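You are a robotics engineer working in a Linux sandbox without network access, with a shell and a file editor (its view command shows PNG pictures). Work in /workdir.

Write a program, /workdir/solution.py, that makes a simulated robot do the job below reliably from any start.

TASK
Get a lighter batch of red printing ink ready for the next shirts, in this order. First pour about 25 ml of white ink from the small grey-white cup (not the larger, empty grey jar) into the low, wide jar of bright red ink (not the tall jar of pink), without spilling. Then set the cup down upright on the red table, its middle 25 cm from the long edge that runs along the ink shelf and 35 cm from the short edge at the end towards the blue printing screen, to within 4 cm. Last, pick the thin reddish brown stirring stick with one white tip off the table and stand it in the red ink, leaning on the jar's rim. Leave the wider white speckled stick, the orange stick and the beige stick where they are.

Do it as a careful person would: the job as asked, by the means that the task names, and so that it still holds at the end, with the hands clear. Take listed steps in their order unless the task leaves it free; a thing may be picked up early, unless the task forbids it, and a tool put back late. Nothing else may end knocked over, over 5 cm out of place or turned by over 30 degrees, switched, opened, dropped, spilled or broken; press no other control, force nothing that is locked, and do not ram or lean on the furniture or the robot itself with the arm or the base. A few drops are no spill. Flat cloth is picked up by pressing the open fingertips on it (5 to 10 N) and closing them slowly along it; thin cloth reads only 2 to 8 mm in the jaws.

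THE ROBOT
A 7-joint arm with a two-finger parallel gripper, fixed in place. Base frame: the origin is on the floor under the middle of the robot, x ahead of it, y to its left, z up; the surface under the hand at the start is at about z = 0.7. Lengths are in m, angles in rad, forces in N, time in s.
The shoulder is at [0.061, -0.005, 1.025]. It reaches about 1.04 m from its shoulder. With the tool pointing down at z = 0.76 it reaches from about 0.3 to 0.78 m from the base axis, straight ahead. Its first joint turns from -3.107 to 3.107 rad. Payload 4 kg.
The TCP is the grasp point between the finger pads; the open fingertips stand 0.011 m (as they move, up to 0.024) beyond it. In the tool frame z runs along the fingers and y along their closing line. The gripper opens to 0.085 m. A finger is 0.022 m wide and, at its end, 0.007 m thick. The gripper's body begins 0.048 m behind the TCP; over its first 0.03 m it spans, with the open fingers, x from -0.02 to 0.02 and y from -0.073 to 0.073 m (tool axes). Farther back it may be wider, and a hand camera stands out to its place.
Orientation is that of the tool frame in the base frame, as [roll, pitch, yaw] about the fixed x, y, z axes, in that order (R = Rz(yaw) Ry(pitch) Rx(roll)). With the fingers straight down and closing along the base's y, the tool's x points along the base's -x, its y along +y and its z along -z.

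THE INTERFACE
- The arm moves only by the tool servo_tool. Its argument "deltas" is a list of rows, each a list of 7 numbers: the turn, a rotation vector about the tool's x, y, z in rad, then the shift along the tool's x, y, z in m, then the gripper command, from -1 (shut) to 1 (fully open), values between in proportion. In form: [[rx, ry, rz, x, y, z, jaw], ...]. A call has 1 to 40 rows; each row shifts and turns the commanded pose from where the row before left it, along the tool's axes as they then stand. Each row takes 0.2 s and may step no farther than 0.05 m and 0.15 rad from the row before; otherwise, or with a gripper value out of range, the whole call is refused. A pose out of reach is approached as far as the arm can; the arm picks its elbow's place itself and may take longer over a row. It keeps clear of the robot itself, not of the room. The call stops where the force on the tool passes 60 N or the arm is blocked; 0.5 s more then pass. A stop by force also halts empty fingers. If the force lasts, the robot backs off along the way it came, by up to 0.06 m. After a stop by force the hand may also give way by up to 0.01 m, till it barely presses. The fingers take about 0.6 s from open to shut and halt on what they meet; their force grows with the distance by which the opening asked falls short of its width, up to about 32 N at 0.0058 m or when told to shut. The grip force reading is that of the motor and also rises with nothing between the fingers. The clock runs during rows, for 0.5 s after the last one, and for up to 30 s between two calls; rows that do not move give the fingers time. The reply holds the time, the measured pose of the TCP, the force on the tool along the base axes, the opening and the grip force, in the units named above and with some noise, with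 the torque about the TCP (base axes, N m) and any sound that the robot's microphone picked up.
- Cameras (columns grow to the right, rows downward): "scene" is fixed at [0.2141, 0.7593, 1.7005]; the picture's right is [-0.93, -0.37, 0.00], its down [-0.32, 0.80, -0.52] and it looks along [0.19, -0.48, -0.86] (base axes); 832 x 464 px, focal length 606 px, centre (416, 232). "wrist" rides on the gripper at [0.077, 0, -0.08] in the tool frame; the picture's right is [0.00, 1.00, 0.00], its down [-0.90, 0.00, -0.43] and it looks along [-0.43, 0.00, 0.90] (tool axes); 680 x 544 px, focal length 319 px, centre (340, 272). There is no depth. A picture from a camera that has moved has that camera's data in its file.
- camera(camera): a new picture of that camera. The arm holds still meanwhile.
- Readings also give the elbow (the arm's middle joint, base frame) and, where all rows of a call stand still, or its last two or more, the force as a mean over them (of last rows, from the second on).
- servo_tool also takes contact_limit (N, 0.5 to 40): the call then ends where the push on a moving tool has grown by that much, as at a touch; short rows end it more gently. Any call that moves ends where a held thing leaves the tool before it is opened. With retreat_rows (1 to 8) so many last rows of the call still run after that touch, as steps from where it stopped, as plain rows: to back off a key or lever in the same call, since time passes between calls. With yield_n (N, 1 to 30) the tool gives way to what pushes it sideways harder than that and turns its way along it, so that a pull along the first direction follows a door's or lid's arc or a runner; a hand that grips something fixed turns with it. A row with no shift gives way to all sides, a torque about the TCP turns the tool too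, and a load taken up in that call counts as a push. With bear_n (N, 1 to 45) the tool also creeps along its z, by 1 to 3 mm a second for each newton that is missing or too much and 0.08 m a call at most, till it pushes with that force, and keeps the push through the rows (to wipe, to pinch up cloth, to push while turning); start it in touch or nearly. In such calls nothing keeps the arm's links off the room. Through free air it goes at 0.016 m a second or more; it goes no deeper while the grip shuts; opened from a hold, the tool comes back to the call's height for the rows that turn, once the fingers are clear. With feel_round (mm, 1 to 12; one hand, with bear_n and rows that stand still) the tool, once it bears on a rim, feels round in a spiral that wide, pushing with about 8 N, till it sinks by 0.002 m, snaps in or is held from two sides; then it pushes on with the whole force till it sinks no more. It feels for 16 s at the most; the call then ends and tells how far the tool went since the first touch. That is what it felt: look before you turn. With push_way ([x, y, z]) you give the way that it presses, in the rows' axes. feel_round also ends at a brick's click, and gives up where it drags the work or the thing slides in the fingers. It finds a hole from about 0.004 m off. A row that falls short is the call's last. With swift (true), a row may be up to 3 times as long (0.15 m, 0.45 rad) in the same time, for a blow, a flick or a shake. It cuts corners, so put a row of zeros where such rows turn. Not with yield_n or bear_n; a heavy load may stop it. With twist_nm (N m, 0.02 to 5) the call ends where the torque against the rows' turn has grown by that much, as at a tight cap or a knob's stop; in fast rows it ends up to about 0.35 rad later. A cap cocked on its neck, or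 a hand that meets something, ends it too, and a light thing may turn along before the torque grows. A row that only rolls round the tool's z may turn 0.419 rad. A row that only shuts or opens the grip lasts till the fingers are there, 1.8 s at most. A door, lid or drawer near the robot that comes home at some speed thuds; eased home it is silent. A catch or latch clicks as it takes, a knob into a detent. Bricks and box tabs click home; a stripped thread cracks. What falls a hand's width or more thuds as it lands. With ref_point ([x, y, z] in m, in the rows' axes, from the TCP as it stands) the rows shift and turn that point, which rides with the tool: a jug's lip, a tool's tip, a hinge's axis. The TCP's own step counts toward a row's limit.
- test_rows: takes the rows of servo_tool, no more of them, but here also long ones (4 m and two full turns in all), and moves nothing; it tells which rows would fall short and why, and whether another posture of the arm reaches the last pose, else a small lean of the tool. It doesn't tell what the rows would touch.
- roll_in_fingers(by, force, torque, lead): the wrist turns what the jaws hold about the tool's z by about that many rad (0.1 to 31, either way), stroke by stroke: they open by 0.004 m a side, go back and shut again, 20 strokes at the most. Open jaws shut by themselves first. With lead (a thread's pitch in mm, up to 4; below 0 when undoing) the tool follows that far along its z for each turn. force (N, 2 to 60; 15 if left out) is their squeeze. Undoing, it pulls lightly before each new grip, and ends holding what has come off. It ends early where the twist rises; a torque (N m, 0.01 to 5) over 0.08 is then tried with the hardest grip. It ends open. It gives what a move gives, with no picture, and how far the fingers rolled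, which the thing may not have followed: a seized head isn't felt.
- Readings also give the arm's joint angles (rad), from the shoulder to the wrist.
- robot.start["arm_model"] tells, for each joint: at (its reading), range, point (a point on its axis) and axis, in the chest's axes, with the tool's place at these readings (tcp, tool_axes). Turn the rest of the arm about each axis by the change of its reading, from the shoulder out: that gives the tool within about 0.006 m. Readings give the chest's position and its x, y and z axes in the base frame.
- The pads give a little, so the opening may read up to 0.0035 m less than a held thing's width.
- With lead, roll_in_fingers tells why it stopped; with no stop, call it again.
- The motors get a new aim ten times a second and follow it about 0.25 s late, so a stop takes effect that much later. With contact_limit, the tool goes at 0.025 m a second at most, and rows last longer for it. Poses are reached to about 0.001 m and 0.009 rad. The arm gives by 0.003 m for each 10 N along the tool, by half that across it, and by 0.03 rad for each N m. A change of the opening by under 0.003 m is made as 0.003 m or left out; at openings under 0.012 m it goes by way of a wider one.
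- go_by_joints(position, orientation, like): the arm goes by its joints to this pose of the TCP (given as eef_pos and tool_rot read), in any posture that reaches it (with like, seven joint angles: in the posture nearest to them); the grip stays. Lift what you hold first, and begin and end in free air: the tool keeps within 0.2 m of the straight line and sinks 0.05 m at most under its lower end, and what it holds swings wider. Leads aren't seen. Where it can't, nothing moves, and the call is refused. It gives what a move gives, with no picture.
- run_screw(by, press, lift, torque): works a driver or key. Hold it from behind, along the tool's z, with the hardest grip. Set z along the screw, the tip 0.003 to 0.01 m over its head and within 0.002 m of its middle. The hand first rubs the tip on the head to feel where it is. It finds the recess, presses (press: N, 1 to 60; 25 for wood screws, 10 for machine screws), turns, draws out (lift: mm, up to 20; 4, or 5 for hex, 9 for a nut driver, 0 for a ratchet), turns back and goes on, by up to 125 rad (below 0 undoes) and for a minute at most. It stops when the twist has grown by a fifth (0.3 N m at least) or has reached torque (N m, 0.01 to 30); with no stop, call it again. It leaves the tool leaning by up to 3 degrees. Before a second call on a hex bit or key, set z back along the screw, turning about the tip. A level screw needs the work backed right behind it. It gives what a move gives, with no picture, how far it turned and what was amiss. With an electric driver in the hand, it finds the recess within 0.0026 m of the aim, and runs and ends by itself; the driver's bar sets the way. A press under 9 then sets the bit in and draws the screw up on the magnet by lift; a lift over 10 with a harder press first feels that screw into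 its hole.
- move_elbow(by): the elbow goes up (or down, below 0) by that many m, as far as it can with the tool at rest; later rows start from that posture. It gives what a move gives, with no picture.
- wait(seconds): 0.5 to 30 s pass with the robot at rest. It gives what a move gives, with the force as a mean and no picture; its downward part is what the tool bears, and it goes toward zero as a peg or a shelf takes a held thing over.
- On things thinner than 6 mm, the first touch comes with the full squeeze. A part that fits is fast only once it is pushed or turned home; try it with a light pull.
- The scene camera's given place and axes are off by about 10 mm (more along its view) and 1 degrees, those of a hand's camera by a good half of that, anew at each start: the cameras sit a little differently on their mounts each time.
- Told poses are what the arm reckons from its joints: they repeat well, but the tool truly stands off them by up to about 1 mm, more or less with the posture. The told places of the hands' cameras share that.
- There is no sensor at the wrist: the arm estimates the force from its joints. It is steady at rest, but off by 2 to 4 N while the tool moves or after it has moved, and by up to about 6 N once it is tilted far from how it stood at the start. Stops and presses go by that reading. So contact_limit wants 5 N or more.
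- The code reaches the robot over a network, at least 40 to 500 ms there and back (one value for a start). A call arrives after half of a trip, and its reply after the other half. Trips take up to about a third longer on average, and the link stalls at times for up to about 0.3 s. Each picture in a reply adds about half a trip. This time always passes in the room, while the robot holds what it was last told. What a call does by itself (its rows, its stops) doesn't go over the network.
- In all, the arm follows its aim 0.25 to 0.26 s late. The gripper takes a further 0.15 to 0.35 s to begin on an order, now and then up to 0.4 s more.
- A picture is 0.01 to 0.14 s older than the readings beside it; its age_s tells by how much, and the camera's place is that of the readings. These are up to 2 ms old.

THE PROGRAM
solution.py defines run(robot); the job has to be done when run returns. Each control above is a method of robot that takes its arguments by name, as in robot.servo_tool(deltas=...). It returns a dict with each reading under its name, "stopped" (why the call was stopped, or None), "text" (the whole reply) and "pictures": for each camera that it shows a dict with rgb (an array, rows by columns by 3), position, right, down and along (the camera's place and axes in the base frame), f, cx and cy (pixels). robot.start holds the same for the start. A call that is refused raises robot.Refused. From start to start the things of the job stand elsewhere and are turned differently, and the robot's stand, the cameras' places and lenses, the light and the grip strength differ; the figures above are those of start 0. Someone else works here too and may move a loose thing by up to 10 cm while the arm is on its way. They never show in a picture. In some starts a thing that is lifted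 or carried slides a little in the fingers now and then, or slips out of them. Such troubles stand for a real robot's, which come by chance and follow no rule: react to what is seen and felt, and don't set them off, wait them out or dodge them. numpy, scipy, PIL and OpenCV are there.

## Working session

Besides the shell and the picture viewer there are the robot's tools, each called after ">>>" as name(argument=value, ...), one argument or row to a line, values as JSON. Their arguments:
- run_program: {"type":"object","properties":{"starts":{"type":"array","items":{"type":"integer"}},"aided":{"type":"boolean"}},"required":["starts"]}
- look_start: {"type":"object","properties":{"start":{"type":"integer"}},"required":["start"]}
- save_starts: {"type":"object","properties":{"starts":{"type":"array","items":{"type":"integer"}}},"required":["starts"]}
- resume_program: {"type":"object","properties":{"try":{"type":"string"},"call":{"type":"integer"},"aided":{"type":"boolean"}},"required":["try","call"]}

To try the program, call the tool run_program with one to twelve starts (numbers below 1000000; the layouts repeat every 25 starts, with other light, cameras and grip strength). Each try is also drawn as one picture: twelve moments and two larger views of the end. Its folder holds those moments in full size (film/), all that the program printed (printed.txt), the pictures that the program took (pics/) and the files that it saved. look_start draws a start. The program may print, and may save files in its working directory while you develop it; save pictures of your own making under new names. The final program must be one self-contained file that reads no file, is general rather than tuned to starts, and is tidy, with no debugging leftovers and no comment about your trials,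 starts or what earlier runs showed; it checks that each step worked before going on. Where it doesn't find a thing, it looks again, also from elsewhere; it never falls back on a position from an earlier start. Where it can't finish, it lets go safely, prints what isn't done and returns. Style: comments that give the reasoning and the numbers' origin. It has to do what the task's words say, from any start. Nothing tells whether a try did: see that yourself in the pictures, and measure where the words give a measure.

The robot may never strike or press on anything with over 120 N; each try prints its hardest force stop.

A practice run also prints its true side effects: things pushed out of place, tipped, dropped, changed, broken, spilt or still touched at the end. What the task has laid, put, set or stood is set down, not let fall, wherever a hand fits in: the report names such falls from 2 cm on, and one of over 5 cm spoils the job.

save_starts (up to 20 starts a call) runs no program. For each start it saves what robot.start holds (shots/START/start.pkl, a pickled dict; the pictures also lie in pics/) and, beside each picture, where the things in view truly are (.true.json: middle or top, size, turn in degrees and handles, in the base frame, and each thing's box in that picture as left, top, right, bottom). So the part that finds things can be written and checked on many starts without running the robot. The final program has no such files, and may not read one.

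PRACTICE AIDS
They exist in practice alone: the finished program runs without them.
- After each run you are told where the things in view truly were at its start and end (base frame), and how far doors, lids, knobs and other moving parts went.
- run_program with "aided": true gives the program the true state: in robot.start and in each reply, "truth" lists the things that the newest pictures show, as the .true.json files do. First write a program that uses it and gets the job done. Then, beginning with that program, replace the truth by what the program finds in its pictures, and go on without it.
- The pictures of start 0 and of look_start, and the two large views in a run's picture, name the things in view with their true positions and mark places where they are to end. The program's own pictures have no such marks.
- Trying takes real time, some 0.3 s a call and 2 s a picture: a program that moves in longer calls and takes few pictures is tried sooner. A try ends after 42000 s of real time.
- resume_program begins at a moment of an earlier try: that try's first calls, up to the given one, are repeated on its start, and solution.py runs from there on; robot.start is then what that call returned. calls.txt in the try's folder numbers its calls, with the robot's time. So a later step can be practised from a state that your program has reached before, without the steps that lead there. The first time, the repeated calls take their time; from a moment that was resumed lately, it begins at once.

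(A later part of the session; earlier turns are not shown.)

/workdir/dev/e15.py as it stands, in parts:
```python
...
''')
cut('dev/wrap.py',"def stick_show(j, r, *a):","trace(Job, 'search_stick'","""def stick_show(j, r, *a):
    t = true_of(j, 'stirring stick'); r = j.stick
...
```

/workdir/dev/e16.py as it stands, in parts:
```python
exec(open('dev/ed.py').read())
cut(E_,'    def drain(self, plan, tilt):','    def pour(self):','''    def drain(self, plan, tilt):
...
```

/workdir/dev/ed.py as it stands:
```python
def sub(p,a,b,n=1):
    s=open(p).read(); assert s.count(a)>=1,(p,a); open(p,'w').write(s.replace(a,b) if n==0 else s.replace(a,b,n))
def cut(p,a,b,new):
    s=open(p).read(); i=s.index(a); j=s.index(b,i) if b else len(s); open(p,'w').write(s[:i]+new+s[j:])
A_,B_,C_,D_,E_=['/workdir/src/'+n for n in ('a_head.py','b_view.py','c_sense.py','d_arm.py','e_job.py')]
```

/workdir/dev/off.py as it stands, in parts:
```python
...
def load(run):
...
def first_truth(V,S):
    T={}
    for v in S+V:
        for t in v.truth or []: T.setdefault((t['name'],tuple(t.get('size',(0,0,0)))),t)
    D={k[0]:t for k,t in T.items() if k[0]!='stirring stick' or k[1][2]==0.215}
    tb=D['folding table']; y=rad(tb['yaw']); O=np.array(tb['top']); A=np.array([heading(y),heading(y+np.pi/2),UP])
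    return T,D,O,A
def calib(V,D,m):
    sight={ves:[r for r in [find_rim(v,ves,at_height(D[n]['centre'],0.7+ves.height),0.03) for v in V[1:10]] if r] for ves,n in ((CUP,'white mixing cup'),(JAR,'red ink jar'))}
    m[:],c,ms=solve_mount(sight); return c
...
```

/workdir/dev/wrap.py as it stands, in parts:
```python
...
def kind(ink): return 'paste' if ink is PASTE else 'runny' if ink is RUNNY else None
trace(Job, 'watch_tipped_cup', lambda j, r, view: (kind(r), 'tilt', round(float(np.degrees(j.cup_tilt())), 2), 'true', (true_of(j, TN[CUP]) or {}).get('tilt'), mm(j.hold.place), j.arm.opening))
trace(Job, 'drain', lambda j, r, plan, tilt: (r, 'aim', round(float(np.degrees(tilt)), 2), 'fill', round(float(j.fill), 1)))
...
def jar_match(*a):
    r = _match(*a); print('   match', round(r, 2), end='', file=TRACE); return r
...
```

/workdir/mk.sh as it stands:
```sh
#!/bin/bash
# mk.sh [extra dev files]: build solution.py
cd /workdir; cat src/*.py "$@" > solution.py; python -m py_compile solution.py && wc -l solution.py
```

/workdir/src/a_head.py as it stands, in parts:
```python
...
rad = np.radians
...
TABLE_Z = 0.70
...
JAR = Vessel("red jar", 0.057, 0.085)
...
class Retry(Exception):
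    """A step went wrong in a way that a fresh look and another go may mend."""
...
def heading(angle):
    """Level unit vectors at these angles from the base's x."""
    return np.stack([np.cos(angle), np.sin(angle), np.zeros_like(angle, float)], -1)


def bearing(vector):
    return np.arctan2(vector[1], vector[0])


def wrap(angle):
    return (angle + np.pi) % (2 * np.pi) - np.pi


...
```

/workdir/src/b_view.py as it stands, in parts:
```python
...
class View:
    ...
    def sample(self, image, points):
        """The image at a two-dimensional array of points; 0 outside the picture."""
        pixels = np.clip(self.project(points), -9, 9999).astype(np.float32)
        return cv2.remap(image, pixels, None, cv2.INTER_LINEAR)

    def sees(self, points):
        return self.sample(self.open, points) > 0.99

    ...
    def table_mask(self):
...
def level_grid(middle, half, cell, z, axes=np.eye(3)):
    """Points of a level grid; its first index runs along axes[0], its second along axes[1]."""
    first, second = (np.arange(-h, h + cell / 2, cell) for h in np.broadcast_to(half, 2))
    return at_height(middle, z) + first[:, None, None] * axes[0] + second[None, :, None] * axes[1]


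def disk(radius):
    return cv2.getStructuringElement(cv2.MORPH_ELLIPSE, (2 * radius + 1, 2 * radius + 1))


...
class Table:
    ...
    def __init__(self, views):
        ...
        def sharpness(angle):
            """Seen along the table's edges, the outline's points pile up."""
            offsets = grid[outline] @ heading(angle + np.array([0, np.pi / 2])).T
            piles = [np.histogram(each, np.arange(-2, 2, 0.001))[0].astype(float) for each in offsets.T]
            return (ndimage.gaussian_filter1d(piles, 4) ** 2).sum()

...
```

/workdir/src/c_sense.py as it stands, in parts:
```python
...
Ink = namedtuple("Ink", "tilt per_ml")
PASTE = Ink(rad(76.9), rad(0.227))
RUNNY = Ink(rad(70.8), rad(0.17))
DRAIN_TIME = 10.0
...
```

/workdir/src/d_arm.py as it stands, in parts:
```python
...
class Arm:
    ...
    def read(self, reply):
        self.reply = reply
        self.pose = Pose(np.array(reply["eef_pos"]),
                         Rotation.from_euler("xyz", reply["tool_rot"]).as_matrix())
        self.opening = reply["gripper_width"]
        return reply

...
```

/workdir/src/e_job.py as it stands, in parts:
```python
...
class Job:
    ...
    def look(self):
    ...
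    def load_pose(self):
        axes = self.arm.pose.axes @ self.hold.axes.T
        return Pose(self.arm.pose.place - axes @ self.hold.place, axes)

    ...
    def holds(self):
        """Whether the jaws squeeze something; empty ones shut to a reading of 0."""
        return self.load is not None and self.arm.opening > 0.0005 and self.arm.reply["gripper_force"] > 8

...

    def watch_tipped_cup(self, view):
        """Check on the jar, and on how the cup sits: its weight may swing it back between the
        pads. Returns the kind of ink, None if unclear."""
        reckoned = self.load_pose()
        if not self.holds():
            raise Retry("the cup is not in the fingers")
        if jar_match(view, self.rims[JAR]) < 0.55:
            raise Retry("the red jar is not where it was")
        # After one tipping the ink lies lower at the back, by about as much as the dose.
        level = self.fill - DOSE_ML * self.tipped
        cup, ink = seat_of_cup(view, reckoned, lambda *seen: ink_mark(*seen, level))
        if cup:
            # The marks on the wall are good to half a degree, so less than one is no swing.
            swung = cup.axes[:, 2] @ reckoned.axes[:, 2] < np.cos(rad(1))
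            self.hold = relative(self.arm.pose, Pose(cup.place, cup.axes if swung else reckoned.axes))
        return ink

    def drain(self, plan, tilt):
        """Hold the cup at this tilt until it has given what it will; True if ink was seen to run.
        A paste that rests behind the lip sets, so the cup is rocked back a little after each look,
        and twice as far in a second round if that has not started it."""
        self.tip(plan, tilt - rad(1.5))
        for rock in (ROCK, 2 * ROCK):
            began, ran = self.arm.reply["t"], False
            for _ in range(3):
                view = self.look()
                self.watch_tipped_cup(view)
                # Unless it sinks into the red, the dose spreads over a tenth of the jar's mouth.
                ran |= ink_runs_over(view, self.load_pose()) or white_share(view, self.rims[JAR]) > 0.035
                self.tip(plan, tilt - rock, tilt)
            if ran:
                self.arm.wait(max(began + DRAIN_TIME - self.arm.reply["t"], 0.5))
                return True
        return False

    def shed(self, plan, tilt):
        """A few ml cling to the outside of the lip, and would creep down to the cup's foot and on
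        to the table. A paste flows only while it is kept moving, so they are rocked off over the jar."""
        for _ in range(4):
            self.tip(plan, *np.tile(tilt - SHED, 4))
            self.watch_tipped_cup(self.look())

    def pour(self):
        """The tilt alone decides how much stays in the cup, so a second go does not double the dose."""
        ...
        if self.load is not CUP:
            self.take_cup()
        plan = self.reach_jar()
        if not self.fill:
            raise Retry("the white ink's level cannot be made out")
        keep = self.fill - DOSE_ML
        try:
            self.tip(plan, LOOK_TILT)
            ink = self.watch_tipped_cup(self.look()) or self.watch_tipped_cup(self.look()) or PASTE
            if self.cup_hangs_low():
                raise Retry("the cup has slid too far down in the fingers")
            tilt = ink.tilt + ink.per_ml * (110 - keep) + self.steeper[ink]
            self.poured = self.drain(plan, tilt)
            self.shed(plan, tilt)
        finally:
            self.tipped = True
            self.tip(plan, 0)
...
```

View /workdir/v/m.png

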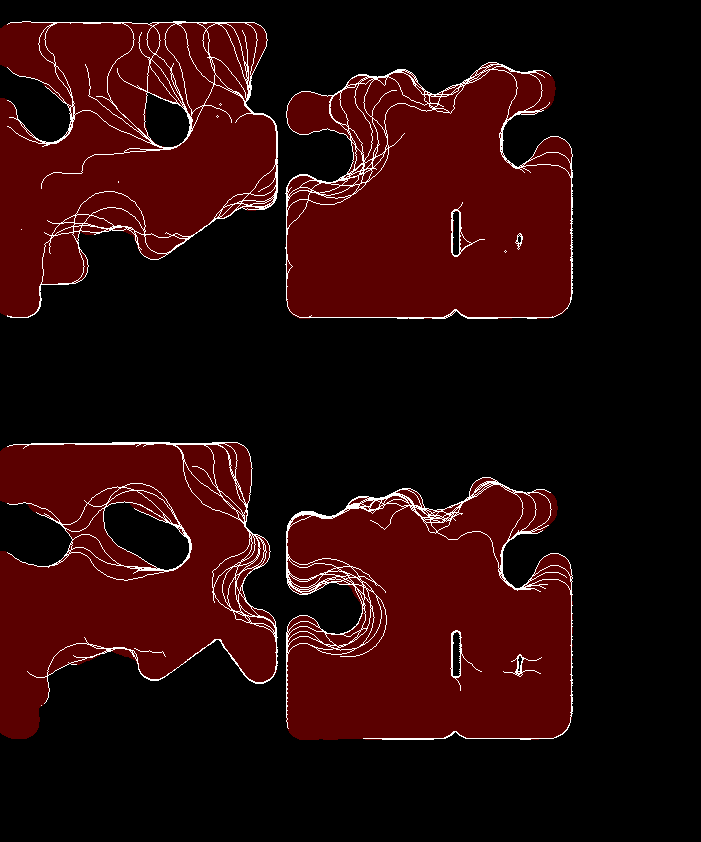

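```bash
cd /workdir && cat > t101.py <<'EOF'
exec(open('dev/off.py').read())
from multiprocessing import Pool
def one(run):
    try:
        V,S,m=load(run); T,D,O,A=first_truth(V,S)
        if len(V)<13: return None
    except Exception as e: return None
    res=[]
    for stage in (0,1):
        if stage:
            try: calib(V,D,m)
            except Exception: return None
        views=V[:12] if stage else V[:4]
        cell=0.005; grid=level_grid(np.zeros(2),1.3,cell,TABLE_Z); outline=np.zeros(grid.shape[:2],bool)
        for view in views:
            mask=(view.sample(view.table_mask(),grid)>0.5).astype(np.uint8)
            labels,_=ndimage.label(cv2.morphologyEx(mask,cv2.MORPH_OPEN,disk(7)))
            top=(labels>0)&(np.bincount(labels.ravel())[labels]*cell**2>0.04)
            outline|=top&~ndimage.binary_erosion(top)&ndimage.binary_erosion(view.sees(grid),disk(3))
        res.append(grid[outline])
    return run,res,bearing(A[0])
runs=[p.split('/')[1] for p in sorted(glob.glob('runs/*/log.pkl'))]
with Pool(2) as P: R=[r for r in P.map(one,runs) if r]
pickle.dump(R,open('v/outl.pkl','wb')); print(len(R))
EOF
time python3 t101.py; cat > t102.py <<'EOF'
exec(open('dev/off.py').read())
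R=pickle.load(open('v/outl.pkl','rb'))
G=ndimage.gaussian_filter1d
fs={'old':lambda p:(G(p,4)**2).sum(),'dog4-16':lambda p:((G(p,4)-G(p,16))**2).sum(),'dog3-12':lambda p:((G(p,3)-G(p,12))**2).sum(),'slope4':lambda p:(G(p,4,order=1)**2).sum(),'slope3':lambda p:(G(p,3,order=1)**2).sum()}
ang=rad(np.arange(0,90,0.25))+rad(0.1)
for stage in (0,1):
    E={k:[] for k in fs}
    for run,res,true in R:
        P=[[np.histogram(e,4000,(-2,2))[0].astype(float) for e in (res[stage]@heading(a+np.array([0,np.pi/2])).T).T] for a in ang]
        for k,f in fs.items():
            a=ang[np.argmax([f(np.array(p)) for p in P])]; E[k].append(np.degrees((a-true+np.pi/4)%(np.pi/2)-np.pi/4))
    for k in fs: print(stage,k,np.round(np.sort(np.abs(E[k]))[-8:],2),np.round(np.std(E[k]),2))
EOF
time python3 t102.py
```

```text
142
0 old [0.9  1.15 1.15 1.15 1.4  1.4  1.9  1.9 ] 0.44
0 dog4-16 [0.65 0.85 0.85 0.85 0.9  0.9  1.15 1.15] 0.38
0 dog3-12 [0.65 0.65 0.65 0.65 0.65 0.65 0.85 1.15] 0.35
0 slope4 [0.65 0.65 0.65 0.65 0.65 0.85 0.9  1.15] 0.36
0 slope3 [0.65 0.65 0.65 0.65 0.65 0.9  0.9  0.9 ] 0.37
1 old [0.9  0.9  0.9  1.15 1.15 1.65 7.35 7.85] 0.99
1 dog4-16 [0.4  0.4  0.4  0.4  0.4  0.65 1.35 1.4 ] 0.23
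1 dog3-12 [0.4  0.4  0.4  0.4  0.4  0.4  1.35 1.4 ] 0.22
1 slope4 [0.4  0.4  0.4  0.4  0.4  0.4  1.35 1.4 ] 0.22
1 slope3 [0.15 0.15 0.15 0.35 0.4  0.4  1.35 1.4 ] 0.21
real	1m25.751s
user	2m21.187s
sys	0m11.772s

real	1m45.665s
user	1m45.498s
sys	0m0.108s
```

```bash
cd /workdir && cat > t103.py <<'EOF'
exec(open('dev/off.py').read())
R=pickle.load(open('v/outl.pkl','rb')); G=ndimage.gaussian_filter1d
ims=[]
for run,res,true in R:
    if run in ('016_start27','031_start177'):
        im=np.zeros((520,1040,3),np.uint8); p=res[1]@heading(true+np.array([0,np.pi/2])).T
        for a,b in p: cv2.circle(im,(int(a*400+520),int(480-b*400)),1,(255,255,255),-1)
        ims.append(im)
        print(run,[round(float((G(np.array([np.histogram(e,4000,(-2,2))[0].astype(float) for e in (res[1]@heading(true+rad(a)+np.array([0,np.pi/2])).T).T]),3,order=1)**2).sum()),1) for a in np.arange(-2,2.1,.25)])
cv2.imwrite('v/m.png',np.vstack(ims))
EOF
python3 t103.py
```

```text
016_start27 [51.9, 58.2, 64.9, 71.8, 79.7, 88.1, 97.3, 105.9, 108.6, 102.0, 93.3, 85.3, 75.8, 69.5, 62.2, 55.1, 49.8]
031_start177 [52.6, 58.8, 66.0, 74.5, 81.1, 88.8, 100.1, 110.8, 110.1, 111.2, 101.0, 92.3, 83.7, 74.1, 65.5, 58.9, 53.0]
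```

```bash
cd /workdir && cat > t103.py <<'EOF'
exec(open('dev/off.py').read())
R=pickle.load(open('v/outl.pkl','rb')); G=ndimage.gaussian_filter1d
ims=[]; an=np.arange(-2,2.1,.25)
for run,res,true in R:
    sc=[round(float((G(np.array([np.histogram(e,4000,(-2,2))[0].astype(float) for e in (res[1]@heading(true+rad(a)+np.array([0,np.pi/2])).T).T]),3,order=1)**2).sum()),1) for a in an]
    if abs(an[np.argmax(sc)])>0.6:
        print(run,sc)
        V,S,m=load(run); T,D,O,A=first_truth(V,S); calib(V,D,m); print(m*1e3,[v.tag[-30:] for v in V[:12]])
EOF
python3 t103.py
```

```text
004_start0 [44.1, 46.0, 47.3, 48.0, 46.7, 43.7, 40.5, 37.3, 34.9, 29.7, 27.6, 26.7, 25.7, 25.3, 24.7, 24.4, 24.2]
[  0.96333718  32.74916404 -30.78680178  48.7195283   -8.61064657
  26.62768628] ['start', 'cam ', 'cam ', 'cam ', 'cam held', 'cam lifted', 'cam before', 'cam 0', 'cam 30 a', 'cam 45 a', 'cam 50 a', 'cam 53 a']
009_start7 [37.5, 41.4, 43.6, 46.2, 48.6, 53.7, 59.7, 67.7, 79.1, 86.4, 98.1, 114.5, 129.3, 141.6, 145.9, 137.7, 123.3]
[-18.02736202   4.55477879  13.58363573  -7.26760199 -12.1350485
 -37.10653072] ['start', 'survey/fan/look/look', 'survey/fan/look/look', 'survey/fan/look/look', 'survey/fan/look/look', 'survey/fan/look/look', 'calibrate/look_at/look/look', 'calibrate/look_at/look/look', 'search_again/fan/look/look', 'search_again/fan/look/look', 'search_again/fan/look/look', 'search_again/fan/look/look']
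```

```bash
cd /workdir && python3 - <<'EOF'
exec(open('dev/ed.py').read())
sub(B_,'''            """Seen along the table's edges, the outline's points pile up."""''','''            """Seen along the table's edges, the outline's points pile up in narrow peaks."""''')
sub(B_,'ndimage.gaussian_filter1d(piles, 4) ** 2','ndimage.gaussian_filter1d(piles, 3, order=1) ** 2')
cut(E_,'    def watch_tipped_cup(self, view):','        # After one tipping','''    def watch_pour(self):
        """A picture over the tipped cup, which has to be in the fingers and over the jar."""
        view = self.look()
        if not self.holds():
            raise Retry("the cup is not in the fingers")
        if jar_match(view, self.rims[JAR]) < 0.55:
            raise Retry("the red jar is not where it was")
        return view

    def check_tipped_cup(self, view):
        """Measure how the cup sits: its weight may swing it back between the pads. Returns the
        kind of ink, None if unclear."""
        reckoned = self.load_pose()
''')
sub(E_,'''                view = self.look()
                self.watch_tipped_cup(view)
''','''                view = self.watch_pour()
                self.check_tipped_cup(view)
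''')
sub(E_,'''            self.watch_tipped_cup(self.look())

''','''            self.watch_pour()

''')
sub(E_,'ink = self.watch_tipped_cup(self.look()) or self.watch_tipped_cup(self.look()) or PASTE','ink = self.check_tipped_cup(self.watch_pour()) or self.check_tipped_cup(self.watch_pour()) or PASTE')
sub(C_,'PASTE = Ink(rad(76.9), rad(0.227))','PASTE = Ink(rad(76.8), rad(0.227))')
sub(C_,'RUNNY = Ink(rad(70.8), rad(0.17))','RUNNY = Ink(rad(70.5), rad(0.17))')
sub('dev/wrap.py',"'watch_tipped_cup'","'check_tipped_cup'")
EOF
grep -n "watch_tipped" -r src dev/wrap.py; ./mk.sh dev/wrap.py; python3 t98.py v/tab_new.pkl; python3 - <<'EOF'
import pickle, numpy as np
b=pickle.load(open('/workdir/v/tab_new.pkl','rb'))
print([y for y in b if len(y)<3 or not all(y[1]) or abs(y[2][1]-140)>5])
s=np.array([y[2] for y in b if len(y)>2 and all(y[1])]); print(s.min(0),s.max(0),s.mean(0))
EOF
```

```text
1537 solution.py
[('009_start11', [True, True], [119.0, 132.0], [586.0, 305.0], 3740, [74.0, 100.0]), ('009_start12', [True, True], [119.0, 147.0], [595.0, 311.0], 3813, [110.0, 150.0]), ('021_start102', [True, True], [116.0, 146.0], [593.0, 311.0], 4122, [66.0, 107.0]), ('033_start82', [True, True], [127.0, 147.0], [596.0, 311.0], 4167, [76.0, 130.0])]
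[116. 132.] [127. 147.] [119.45588235 141.82352941]
```

>>> run_program(
  starts=[200,201,202,203,204,205,206,207,208,209,210,211],
  aided=true,
)

```text
start 200: the program ran to its end; ended at 227 s after 104 calls; force stops 0; side effects: none; picture: runs/034_start200/film.png
truly, at the start (base frame, m): white mixing cup middle [0.32, 0.492, 0.747], turned 142.0 degrees; red ink jar middle [0.452, 0.381, 0.743], turned 81.0 degrees; folding table top [0.474, 0.262, 0.7], turned -45.0 degrees; stirring stick middle [0.546, 0.037, 0.702], turned -45.0 degrees; red jar top [0.452, 0.381, 0.704], turned 81.0 degrees; sponge middle [0.168, 0.359, 0.718]; paper sheet middle [0.186, 0.359, 0.7], its own corners [[0.096, 0.279, 0.7], [0.246, 0.255, 0.7], [0.275, 0.439, 0.7], [0.125, 0.462, 0.7]], 100% lying open; open mixing tub middle [0.081, 0.541, 0.748], turned -45.0 degrees; flat stick middle [-0.003, 0.517, 0.702], turned 46.0 degrees
truly, at the end (base frame, m): white mixing cup middle [0.653, 0.268, 0.747], turned 126.0 degrees; red ink jar middle [0.452, 0.381, 0.743], turned 81.0 degrees; folding table top [0.474, 0.262, 0.7], turned -45.0 degrees; stirring stick middle [0.415, 0.389, 0.776], turned -107.0 degrees; red jar top [0.452, 0.381, 0.704], turned 81.0 degrees; pink jar middle [0.54, 0.549, 0.778], turned -45.0 degrees; stirring stick middle [0.637, 0.507, 0.811], turned 179.0 degrees; green jar middle [0.636, 0.491, 0.78], turned -45.0 degrees; sponge middle [0.168, 0.359, 0.718]; paper sheet middle [0.186, 0.359, 0.7], its own corners [[0.096, 0.279, 0.7], [0.246, 0.255, 0.7], [0.275, 0.439, 0.7], [0.125, 0.462, 0.7]], 100% lying open; empty grey jar middle [0.338, 0.642, 0.766], turned -45.0 degrees; blue jar middle [0.737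, 0.448, 0.778], turned -45.0 degrees; stirring stick middle [0.775, 0.342, 0.757], turned -86.0 degrees
end at 226.4 calls 100 low elbow 1.157

start 201: the program ran to its end; ended at 216 s after 104 calls; force stops 0; side effects: none; picture: runs/034_start201/film.png
truly, at the start (base frame, m): white mixing cup middle [0.342, 0.516, 0.747], turned -41.0 degrees; red ink jar middle [0.418, 0.387, 0.743], turned -141.0 degrees; folding table top [0.403, 0.333, 0.7], turned -45.0 degrees; stirring stick middle [0.475, 0.108, 0.702], turned -45.0 degrees; sponge middle [0.097, 0.429, 0.718]; paper sheet middle [0.115, 0.429, 0.7], its own corners [[0.026, 0.349, 0.7], [0.176, 0.326, 0.7], [0.205, 0.509, 0.7], [0.055, 0.533, 0.7]], 100% lying open
truly, at the end (base frame, m): white mixing cup middle [0.577, 0.35, 0.747], turned -37.0 degrees; red ink jar middle [0.418, 0.387, 0.743], turned -141.0 degrees; folding table top [0.403, 0.333, 0.7], turned -45.0 degrees; stirring stick middle [0.381, 0.394, 0.776], turned -98.0 degrees; red jar top [0.418, 0.387, 0.704], turned -141.0 degrees; stirring stick middle [0.566, 0.577, 0.811], turned 179.0 degrees; green jar middle [0.565, 0.562, 0.78], turned -45.0 degrees; pink jar middle [0.469, 0.62, 0.778], turned -45.0 degrees; blue jar middle [0.667, 0.519, 0.778], turned -45.0 degrees; stirring stick middle [0.704, 0.413, 0.757], turned -86.0 degrees; paper sheet middle [0.115, 0.429, 0.7], its own corners [[0.026, 0.349, 0.7], [0.176, 0.326, 0.7], [0.205, 0.509, 0.7], [0.055, 0.533, 0.7]], 100% lying open; sponge middle [0.097, 0.429, 0.718]; oil pouch middle [0.739, 0.198, 0.802], turned -45.0 degrees; empty grey jar middle [0.267, 0.713, 0.766], turned -45.0 degrees; yellow mixing cup middle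 [0.747, 0.417, 0.729], turned -45.0 degrees
end at 215.7 calls 100 low elbow 1.2139

start 202: the program ran to its end; ended at 260 s after 140 calls; force stops 0; side effects: none; picture: runs/034_start202/film.png
truly, at the start (base frame, m): white mixing cup middle [0.414, 0.419, 0.747], turned 52.0 degrees; red ink jar middle [0.624, 0.405, 0.743], turned -70.0 degrees; folding table top [0.58, 0.297, 0.7], turned -45.0 degrees; stirring stick middle [0.652, 0.073, 0.702], turned -45.0 degrees
truly, at the end (base frame, m): white mixing cup middle [0.763, 0.302, 0.747], turned 28.0 degrees; red ink jar middle [0.624, 0.405, 0.743], turned -70.0 degrees; folding table top [0.58, 0.297, 0.7], turned -45.0 degrees; stirring stick middle [0.594, 0.428, 0.776], turned 57.0 degrees; red jar top [0.624, 0.405, 0.704], turned -70.0 degrees; stirring stick middle [0.743, 0.542, 0.811], turned 179.0 degrees; green jar middle [0.742, 0.526, 0.78], turned -45.0 degrees; pink jar middle [0.646, 0.584, 0.778], turned -45.0 degrees; blue jar middle [0.843, 0.483, 0.778], turned -45.0 degrees; stirring stick middle [0.881, 0.378, 0.757], turned -86.0 degrees; empty grey jar middle [0.444, 0.678, 0.766], turned -45.0 degrees; paper sheet middle [0.292, 0.394, 0.7], its own corners [[0.202, 0.314, 0.7], [0.352, 0.29, 0.7], [0.381, 0.474, 0.7], [0.231, 0.498, 0.7]], 100% lying open; sponge middle [0.274, 0.394, 0.718]; yellow mixing cup middle [0.924, 0.382, 0.729], turned -45.0 degrees; oil pouch middle [0.915, 0.163, 0.802], turned -45.0 degrees
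Setback: the stick is not where it was.
Setback: the arm did not get there (stopped in row 7: the held thing left the tool; the commanded pose is now the measured one).
end at 259.5 calls 134 low elbow 1.1931

start 203: the program ran to its end; ended at 243 s after 128 calls; force stops 0; side effects: none; picture: runs/034_start203/film.png
truly, at the start (base frame, m): white mixing cup middle [0.348, -0.009, 0.747], turned -161.0 degrees; red ink jar middle [0.506, -0.102, 0.743], turned -138.0 degrees; folding table top [0.47, -0.15, 0.7], turned -90.0 degrees; stirring stick middle [0.362, -0.36, 0.702], turned -90.0 degrees; red jar top [0.506, -0.102, 0.704], turned -138.0 degrees; pink jar middle [0.72, 0.006, 0.778], turned -90.0 degrees; sponge middle [0.322, 0.135, 0.718]; stirring stick middle [0.758, -0.093, 0.811], turned 134.0 degrees; paper sheet middle [0.335, 0.122, 0.7], its own corners [[0.215, 0.129, 0.7], [0.304, 0.006, 0.7], [0.455, 0.115, 0.7], [0.366, 0.238, 0.7]], 100% lying open; empty grey jar middle [0.643, 0.215, 0.766], turned -90.0 degrees
truly, at the end (base frame, m): white mixing cup middle [0.6, -0.268, 0.747], turned 91.0 degrees; red ink jar middle [0.506, -0.102, 0.743], turned -138.0 degrees; folding table top [0.47, -0.15, 0.7], turned -90.0 degrees; stirring stick middle [0.469, -0.094, 0.776], turned -98.0 degrees; red jar top [0.506, -0.102, 0.704], turned -138.0 degrees; stirring stick middle [0.758, -0.093, 0.811], turned 134.0 degrees; pink jar middle [0.72, 0.006, 0.778], turned -90.0 degrees; green jar middle [0.747, -0.103, 0.78], turned -90.0 degrees; sponge middle [0.322, 0.135, 0.718]; paper sheet middle [0.335, 0.122, 0.7], its own corners [[0.215, 0.129, 0.7], [0.304, 0.006, 0.7], [0.455, 0.115, 0.7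], [0.366, 0.238, 0.7]], 100% lying open; blue jar middle [0.788, -0.205, 0.778], turned -90.0 degrees; stirring stick middle [0.74, -0.306, 0.757], turned -131.0 degrees; empty grey jar middle [0.643, 0.215, 0.766], turned -90.0 degrees
Setback: the arm did not get there (stopped in row 6: the held thing left the tool; the commanded pose is now the measured one).
end at 242.6 calls 119 low elbow 1.2449

start 204: the program ran to its end; ended at 195 s after 104 calls; force stops 0; side effects: none; picture: runs/034_start204/film.png
truly, at the start (base frame, m): white mixing cup middle [0.565, 0.543, 0.747], turned 36.0 degrees; red ink jar middle [0.68, 0.412, 0.743], turned 73.0 degrees; folding table top [0.615, 0.333, 0.7], turned -45.0 degrees; stirring stick middle [0.688, 0.108, 0.702], turned -45.0 degrees
truly, at the end (base frame, m): white mixing cup middle [0.807, 0.337, 0.747], turned 5.0 degrees; red ink jar middle [0.683, 0.406, 0.743], turned 72.0 degrees; folding table top [0.615, 0.333, 0.7], turned -45.0 degrees; stirring stick middle [0.657, 0.435, 0.776], turned -145.0 degrees; red jar top [0.683, 0.406, 0.704], turned 72.0 degrees; stirring stick middle [0.778, 0.577, 0.811], turned 179.0 degrees; green jar middle [0.778, 0.562, 0.78], turned -45.0 degrees; pink jar middle [0.681, 0.62, 0.778], turned -45.0 degrees; blue jar middle [0.879, 0.519, 0.778], turned -45.0 degrees; stirring stick middle [0.916, 0.413, 0.757], turned -86.0 degrees; yellow mixing cup middle [0.959, 0.417, 0.729], turned -45.0 degrees; oil pouch middle [0.951, 0.198, 0.802], turned -45.0 degrees; empty grey jar middle [0.479, 0.713, 0.766], turned -45.0 degrees; paper sheet middle [0.327, 0.429, 0.7], its own corners [[0.238, 0.349, 0.7], [0.388, 0.326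, 0.7], [0.417, 0.509, 0.7], [0.267, 0.533, 0.7]], 100% lying open; sponge middle [0.309, 0.429, 0.718]
end at 194.4 calls 100 low elbow 1.1908

start 205: the program ran to its end; ended at 211 s after 104 calls; force stops 0; side effects: none; picture: runs/034_start205/film.png
truly, at the start (base frame, m): white mixing cup middle [0.268, 0.329, 0.747], turned -146.0 degrees; red ink jar middle [0.447, 0.422, 0.743], turned 35.0 degrees; folding table top [0.403, 0.333, 0.7], turned -45.0 degrees; stirring stick middle [0.475, 0.108, 0.702], turned -45.0 degrees; red jar top [0.447, 0.422, 0.704], turned 35.0 degrees
truly, at the end (base frame, m): white mixing cup middle [0.586, 0.348, 0.747], turned -105.0 degrees; red ink jar middle [0.447, 0.422, 0.743], turned 35.0 degrees; folding table top [0.403, 0.333, 0.7], turned -45.0 degrees; stirring stick middle [0.413, 0.439, 0.776], turned -118.0 degrees; red jar top [0.447, 0.422, 0.704], turned 35.0 degrees; stirring stick middle [0.566, 0.577, 0.811], turned 179.0 degrees; green jar middle [0.565, 0.562, 0.78], turned -45.0 degrees; pink jar middle [0.469, 0.62, 0.778], turned -45.0 degrees; blue jar middle [0.667, 0.519, 0.778], turned -45.0 degrees; stirring stick middle [0.704, 0.413, 0.757], turned -86.0 degrees; empty grey jar middle [0.267, 0.713, 0.766], turned -45.0 degrees; yellow mixing cup middle [0.747, 0.417, 0.729], turned -45.0 degrees; paper sheet middle [0.115, 0.429, 0.7], its own corners [[0.026, 0.349, 0.7], [0.176, 0.326, 0.7], [0.205, 0.509, 0.7], [0.055, 0.533, 0.7]], 100% lying open; sponge middle [0.097, 0.429, 0.718]; oil pouch middle [0.739, 0.198, 0.802], turned -45.0 degrees
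end at 211.0 calls 100 low elbow 1.1471

start 206: the program ran to its end; ended at 194 s after 105 calls; force stops 0; side effects: none; picture: runs/034_start206/film.png
truly, at the start (base frame, m): white mixing cup middle [0.592, 0.132, 0.747], turned -8.0 degrees; red ink jar middle [0.498, -0.067, 0.743], turned 147.0 degrees; folding table top [0.47, -0.1, 0.7], turned -90.0 degrees; stirring stick middle [0.362, -0.31, 0.702], turned -90.0 degrees; red jar top [0.498, -0.067, 0.704], turned 147.0 degrees; pink jar middle [0.72, 0.056, 0.778], turned -90.0 degrees; stirring stick middle [0.758, -0.043, 0.811], turned 134.0 degrees; green jar middle [0.747, -0.053, 0.78], turned -90.0 degrees; empty grey jar middle [0.643, 0.265, 0.766], turned -90.0 degrees; sponge middle [0.322, 0.185, 0.718]; paper sheet middle [0.335, 0.172, 0.7], its own corners [[0.215, 0.179, 0.7], [0.304, 0.056, 0.7], [0.455, 0.165, 0.7], [0.366, 0.288, 0.7]], 100% lying open; blue jar middle [0.788, -0.155, 0.778], turned -90.0 degrees
truly, at the end (base frame, m): white mixing cup middle [0.615, -0.22, 0.747], turned -25.0 degrees; red ink jar middle [0.498, -0.067, 0.743], turned 147.0 degrees; folding table top [0.47, -0.1, 0.7], turned -90.0 degrees; stirring stick middle [0.46, -0.063, 0.776], turned -96.0 degrees; red jar top [0.498, -0.067, 0.704], turned 147.0 degrees; stirring stick middle [0.758, -0.043, 0.811], turned 134.0 degrees; pink jar middle [0.72, 0.056, 0.778], turned -90.0 degrees; green jar middle [0.747, -0.053, 0.78], turned -90.0 degrees; sponge middle [0.322, 0.185, 0.718]; paper sheet middle [0.335, 0.172, 0.7], its own corners [[0.215, 0.179, 0.7], [0.304, 0.056, 0.7], [0.455, 0.165, 0.7], [0.366, 0.288, 0.7]], 100% lying open; blue jar middle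 [0.788, -0.155, 0.778], turned -90.0 degrees; stirring stick middle [0.74, -0.256, 0.757], turned -131.0 degrees; empty grey jar middle [0.643, 0.265, 0.766], turned -90.0 degrees
end at 194.2 calls 101 low elbow 1.234

start 207: the program ran to its end; ended at 240 s after 130 calls; force stops 0; side effects: none; picture: runs/034_start207/film.png
truly, at the start (base frame, m): white mixing cup middle [0.345, 0.389, 0.747], turned 46.0 degrees; red ink jar middle [0.524, 0.346, 0.743], turned 64.0 degrees; folding table top [0.474, 0.262, 0.7], turned -45.0 degrees; stirring stick middle [0.546, 0.037, 0.702], turned -45.0 degrees; sponge middle [0.168, 0.359, 0.718]; paper sheet middle [0.186, 0.359, 0.7], its own corners [[0.096, 0.279, 0.7], [0.246, 0.255, 0.7], [0.275, 0.439, 0.7], [0.125, 0.462, 0.7]], 100% lying open; open mixing tub middle [0.081, 0.541, 0.748], turned -45.0 degrees; empty grey jar middle [0.338, 0.642, 0.766], turned -45.0 degrees
truly, at the end (base frame, m): white mixing cup middle [0.661, 0.279, 0.747], turned 48.0 degrees; red ink jar middle [0.524, 0.346, 0.743], turned 64.0 degrees; folding table top [0.474, 0.262, 0.7], turned -45.0 degrees; stirring stick middle [0.491, 0.365, 0.776], turned -124.0 degrees; red jar top [0.524, 0.346, 0.704], turned 64.0 degrees; stirring stick middle [0.637, 0.507, 0.811], turned 179.0 degrees; green jar middle [0.636, 0.491, 0.78], turned -45.0 degrees; pink jar middle [0.54, 0.549, 0.778], turned -45.0 degrees; blue jar middle [0.737, 0.448, 0.778], turned -45.0 degrees; stirring stick middle [0.775, 0.342, 0.757], turned -86.0 degrees; yellow mixing cup middle [0.818, 0.346, 0.729], turned -45.0 degrees; empty grey jar middle [0.338, 0.642, 0.766], turned -45.0 degrees; paper sheet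 middle [0.186, 0.359, 0.7], its own corners [[0.096, 0.279, 0.7], [0.246, 0.255, 0.7], [0.275, 0.439, 0.7], [0.125, 0.462, 0.7]], 100% lying open; sponge middle [0.168, 0.359, 0.718]; oil pouch middle [0.809, 0.127, 0.802], turned -45.0 degrees
Setback: the cup does not sit in the fingers as it should.
end at 239.8 calls 125 low elbow 1.2088

start 208: the program ran to its end; ended at 200 s after 104 calls; force stops 0; side effects: none; picture: runs/034_start208/film.png
truly, at the start (base frame, m): white mixing cup middle [0.365, 0.2, 0.747], turned -40.0 degrees; red ink jar middle [0.498, 0.359, 0.743], turned 22.0 degrees; folding table top [0.474, 0.262, 0.7], turned -45.0 degrees; stirring stick middle [0.546, 0.037, 0.702], turned -45.0 degrees; red jar top [0.498, 0.359, 0.704], turned 22.0 degrees; sponge middle [0.168, 0.359, 0.718]; paper sheet middle [0.186, 0.359, 0.7], its own corners [[0.096, 0.279, 0.7], [0.246, 0.255, 0.7], [0.275, 0.439, 0.7], [0.125, 0.462, 0.7]], 100% lying open; pink jar middle [0.54, 0.549, 0.778], turned -45.0 degrees; stirring stick middle [0.637, 0.507, 0.811], turned 179.0 degrees; green jar middle [0.636, 0.491, 0.78], turned -45.0 degrees
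truly, at the end (base frame, m): white mixing cup middle [0.649, 0.281, 0.747], turned 9.0 degrees; red ink jar middle [0.498, 0.359, 0.743], turned 22.0 degrees; folding table top [0.474, 0.262, 0.7], turned -45.0 degrees; stirring stick middle [0.467, 0.381, 0.776], turned -123.0 degrees; red jar top [0.498, 0.359, 0.704], turned 22.0 degrees; stirring stick middle [0.637, 0.507, 0.811], turned 179.0 degrees; pink jar middle [0.54, 0.549, 0.778], turned -45.0 degrees; green jar middle [0.636, 0.491, 0.78], turned -45.0 degrees; blue jar middle [0.737, 0.448, 0.778], turned -45.0 degrees; stirring stick middle [0.775, 0.342, 0.757], turned -86.0 degrees; empty grey jar middle [0.338, 0.642, 0.766], turned -45.0 degrees; paper sheet middle [0.186, 0.359, 0.7], its own corners [[0.096, 0.279, 0.7], [0.246, 0.255, 0.7], [0.275, 0.439, 0.7], [0.125, 0.462, 0.7]], 100% lying open; sponge middle [0.168, 0.359, 0.718]; yellow mixing cup middle [0.818, 0.346, 0.729], turned -45.0 degrees
end at 199.9 calls 100 low elbow 1.169

start 209: the program ran to its end; ended at 213 s after 112 calls; force stops 0; side effects: none; picture: runs/034_start209/film.png
truly, at the start (base frame, m): white mixing cup middle [0.346, 0.564, 0.747], turned -133.0 degrees; red ink jar middle [0.423, 0.457, 0.743], turned -147.0 degrees; folding table top [0.368, 0.368, 0.7], turned -45.0 degrees; stirring stick middle [0.44, 0.143, 0.702], turned -45.0 degrees; red jar top [0.423, 0.457, 0.704], turned -147.0 degrees; sponge middle [0.061, 0.465, 0.718]; paper sheet middle [0.08, 0.465, 0.7], its own corners [[-0.01, 0.385, 0.7], [0.14, 0.361, 0.7], [0.169, 0.545, 0.7], [0.019, 0.568, 0.7]], 100% lying open; open mixing tub middle [-0.025, 0.647, 0.748], turned -45.0 degrees
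truly, at the end (base frame, m): white mixing cup middle [0.557, 0.373, 0.747], turned -92.0 degrees; red ink jar middle [0.423, 0.457, 0.743], turned -147.0 degrees; folding table top [0.368, 0.368, 0.7], turned -45.0 degrees; stirring stick middle [0.388, 0.472, 0.776], turned -111.0 degrees; red jar top [0.423, 0.457, 0.704], turned -147.0 degrees; stirring stick middle [0.531, 0.612, 0.811], turned 179.0 degrees; green jar middle [0.53, 0.597, 0.78], turned -45.0 degrees; pink jar middle [0.434, 0.655, 0.778], turned -45.0 degrees; blue jar middle [0.631, 0.554, 0.778], turned -45.0 degrees; stirring stick middle [0.669, 0.448, 0.757], turned -86.0 degrees; yellow mixing cup middle [0.712, 0.452, 0.729], turned -45.0 degrees; oil pouch middle [0.703, 0.233, 0.802], turned -45.0 degrees; empty grey jar middle [0.232, 0.748, 0.766], turned -45.0 degrees; paper sheet middle [0.08, 0.465, 0.7], its own corners [[-0.01, 0.385, 0.7], [0.14, 0.361, 0.7], [0.169, 0.545, 0.7], [0.019, 0.568, 0.7]], 100% lying open; sponge middle [0.061, 0.465, 0.718]
end at 212.3 calls 108 low elbow 1.2161

start 210: the program ran to its end; ended at 210 s after 104 calls; force stops 0; side effects: none; picture: runs/034_start210/film.png
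truly, at the start (base frame, m): white mixing cup middle [0.286, 0.52, 0.747], turned 152.0 degrees; red ink jar middle [0.462, 0.384, 0.743], turned -10.0 degrees; folding table top [0.474, 0.262, 0.7], turned -45.0 degrees; stirring stick middle [0.546, 0.037, 0.702], turned -45.0 degrees; sponge middle [0.168, 0.359, 0.718]; paper sheet middle [0.186, 0.359, 0.7], its own corners [[0.096, 0.279, 0.7], [0.246, 0.255, 0.7], [0.275, 0.439, 0.7], [0.125, 0.462, 0.7]], 100% lying open; open mixing tub middle [0.081, 0.541, 0.748], turned -45.0 degrees; empty grey jar middle [0.338, 0.642, 0.766], turned -45.0 degrees; flat stick middle [-0.003, 0.517, 0.702], turned 46.0 degrees
truly, at the end (base frame, m): white mixing cup middle [0.656, 0.276, 0.747], turned 124.0 degrees; red ink jar middle [0.462, 0.384, 0.743], turned -10.0 degrees; folding table top [0.474, 0.262, 0.7], turned -45.0 degrees; stirring stick middle [0.425, 0.394, 0.776], turned -111.0 degrees; red jar top [0.462, 0.384, 0.704], turned -10.0 degrees; stirring stick middle [0.637, 0.507, 0.811], turned 179.0 degrees; pink jar middle [0.54, 0.549, 0.778], turned -45.0 degrees; green jar middle [0.636, 0.491, 0.78], turned -45.0 degrees; empty grey jar middle [0.338, 0.642, 0.766], turned -45.0 degrees; sponge middle [0.168, 0.359, 0.718]; paper sheet middle [0.186, 0.359, 0.7], its own corners [[0.096, 0.279, 0.7], [0.246, 0.255, 0.7], [0.275, 0.439, 0.7], [0.125, 0.462, 0.7]], 100% lying open; blue jar middle [0.737, 0.448, 0.778], turned -45.0 degrees; stirring stick middle [0.775, 0.342, 0.757], turned -86.0 degrees
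truly, parts that move: sprayer trigger turns from 0 (shut) to 20 (open) degrees: -0 at the start, -0 to -0 on the way, -0 at the end
end at 209.8 calls 100 low elbow 1.1462

start 211: the program ran to its end; ended at 268 s after 153 calls; force stops 0; side effects: none; picture: runs/034_start211/film.png
truly, at the start (base frame, m): white mixing cup middle [0.322, 0.401, 0.747], turned -42.0 degrees; red ink jar middle [0.551, 0.42, 0.743], turned -83.0 degrees; folding table top [0.474, 0.333, 0.7], turned -45.0 degrees; stirring stick middle [0.546, 0.108, 0.702], turned -45.0 degrees; red jar top [0.551, 0.42, 0.704], turned -83.0 degrees
truly, at the end (base frame, m): white mixing cup middle [0.669, 0.337, 0.747], turned 172.0 degrees; red ink jar middle [0.551, 0.42, 0.743], turned -83.0 degrees; folding table top [0.474, 0.333, 0.7], turned -45.0 degrees; stirring stick middle [0.526, 0.448, 0.776], turned -140.0 degrees; red jar top [0.551, 0.42, 0.704], turned -83.0 degrees; stirring stick middle [0.637, 0.577, 0.811], turned 179.0 degrees; green jar middle [0.636, 0.562, 0.78], turned -45.0 degrees; pink jar middle [0.54, 0.62, 0.778], turned -45.0 degrees; blue jar middle [0.737, 0.519, 0.778], turned -45.0 degrees; stirring stick middle [0.775, 0.413, 0.757], turned -86.0 degrees; yellow mixing cup middle [0.818, 0.417, 0.729], turned -45.0 degrees; oil pouch middle [0.809, 0.198, 0.802], turned -45.0 degrees; empty grey jar middle [0.338, 0.713, 0.766], turned -45.0 degrees; paper sheet middle [0.186, 0.429, 0.7], its own corners [[0.096, 0.349, 0.7], [0.246, 0.326, 0.7], [0.275, 0.509, 0.7], [0.125, 0.533, 0.7]], 100% lying open
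Setback: the cup does not sit in the fingers as it should.
Setback: the arm did not get there (stopped in row 5: the held thing left the tool; the commanded pose is now the measured one).
end at 267.9 calls 145 low elbow 1.1449
```

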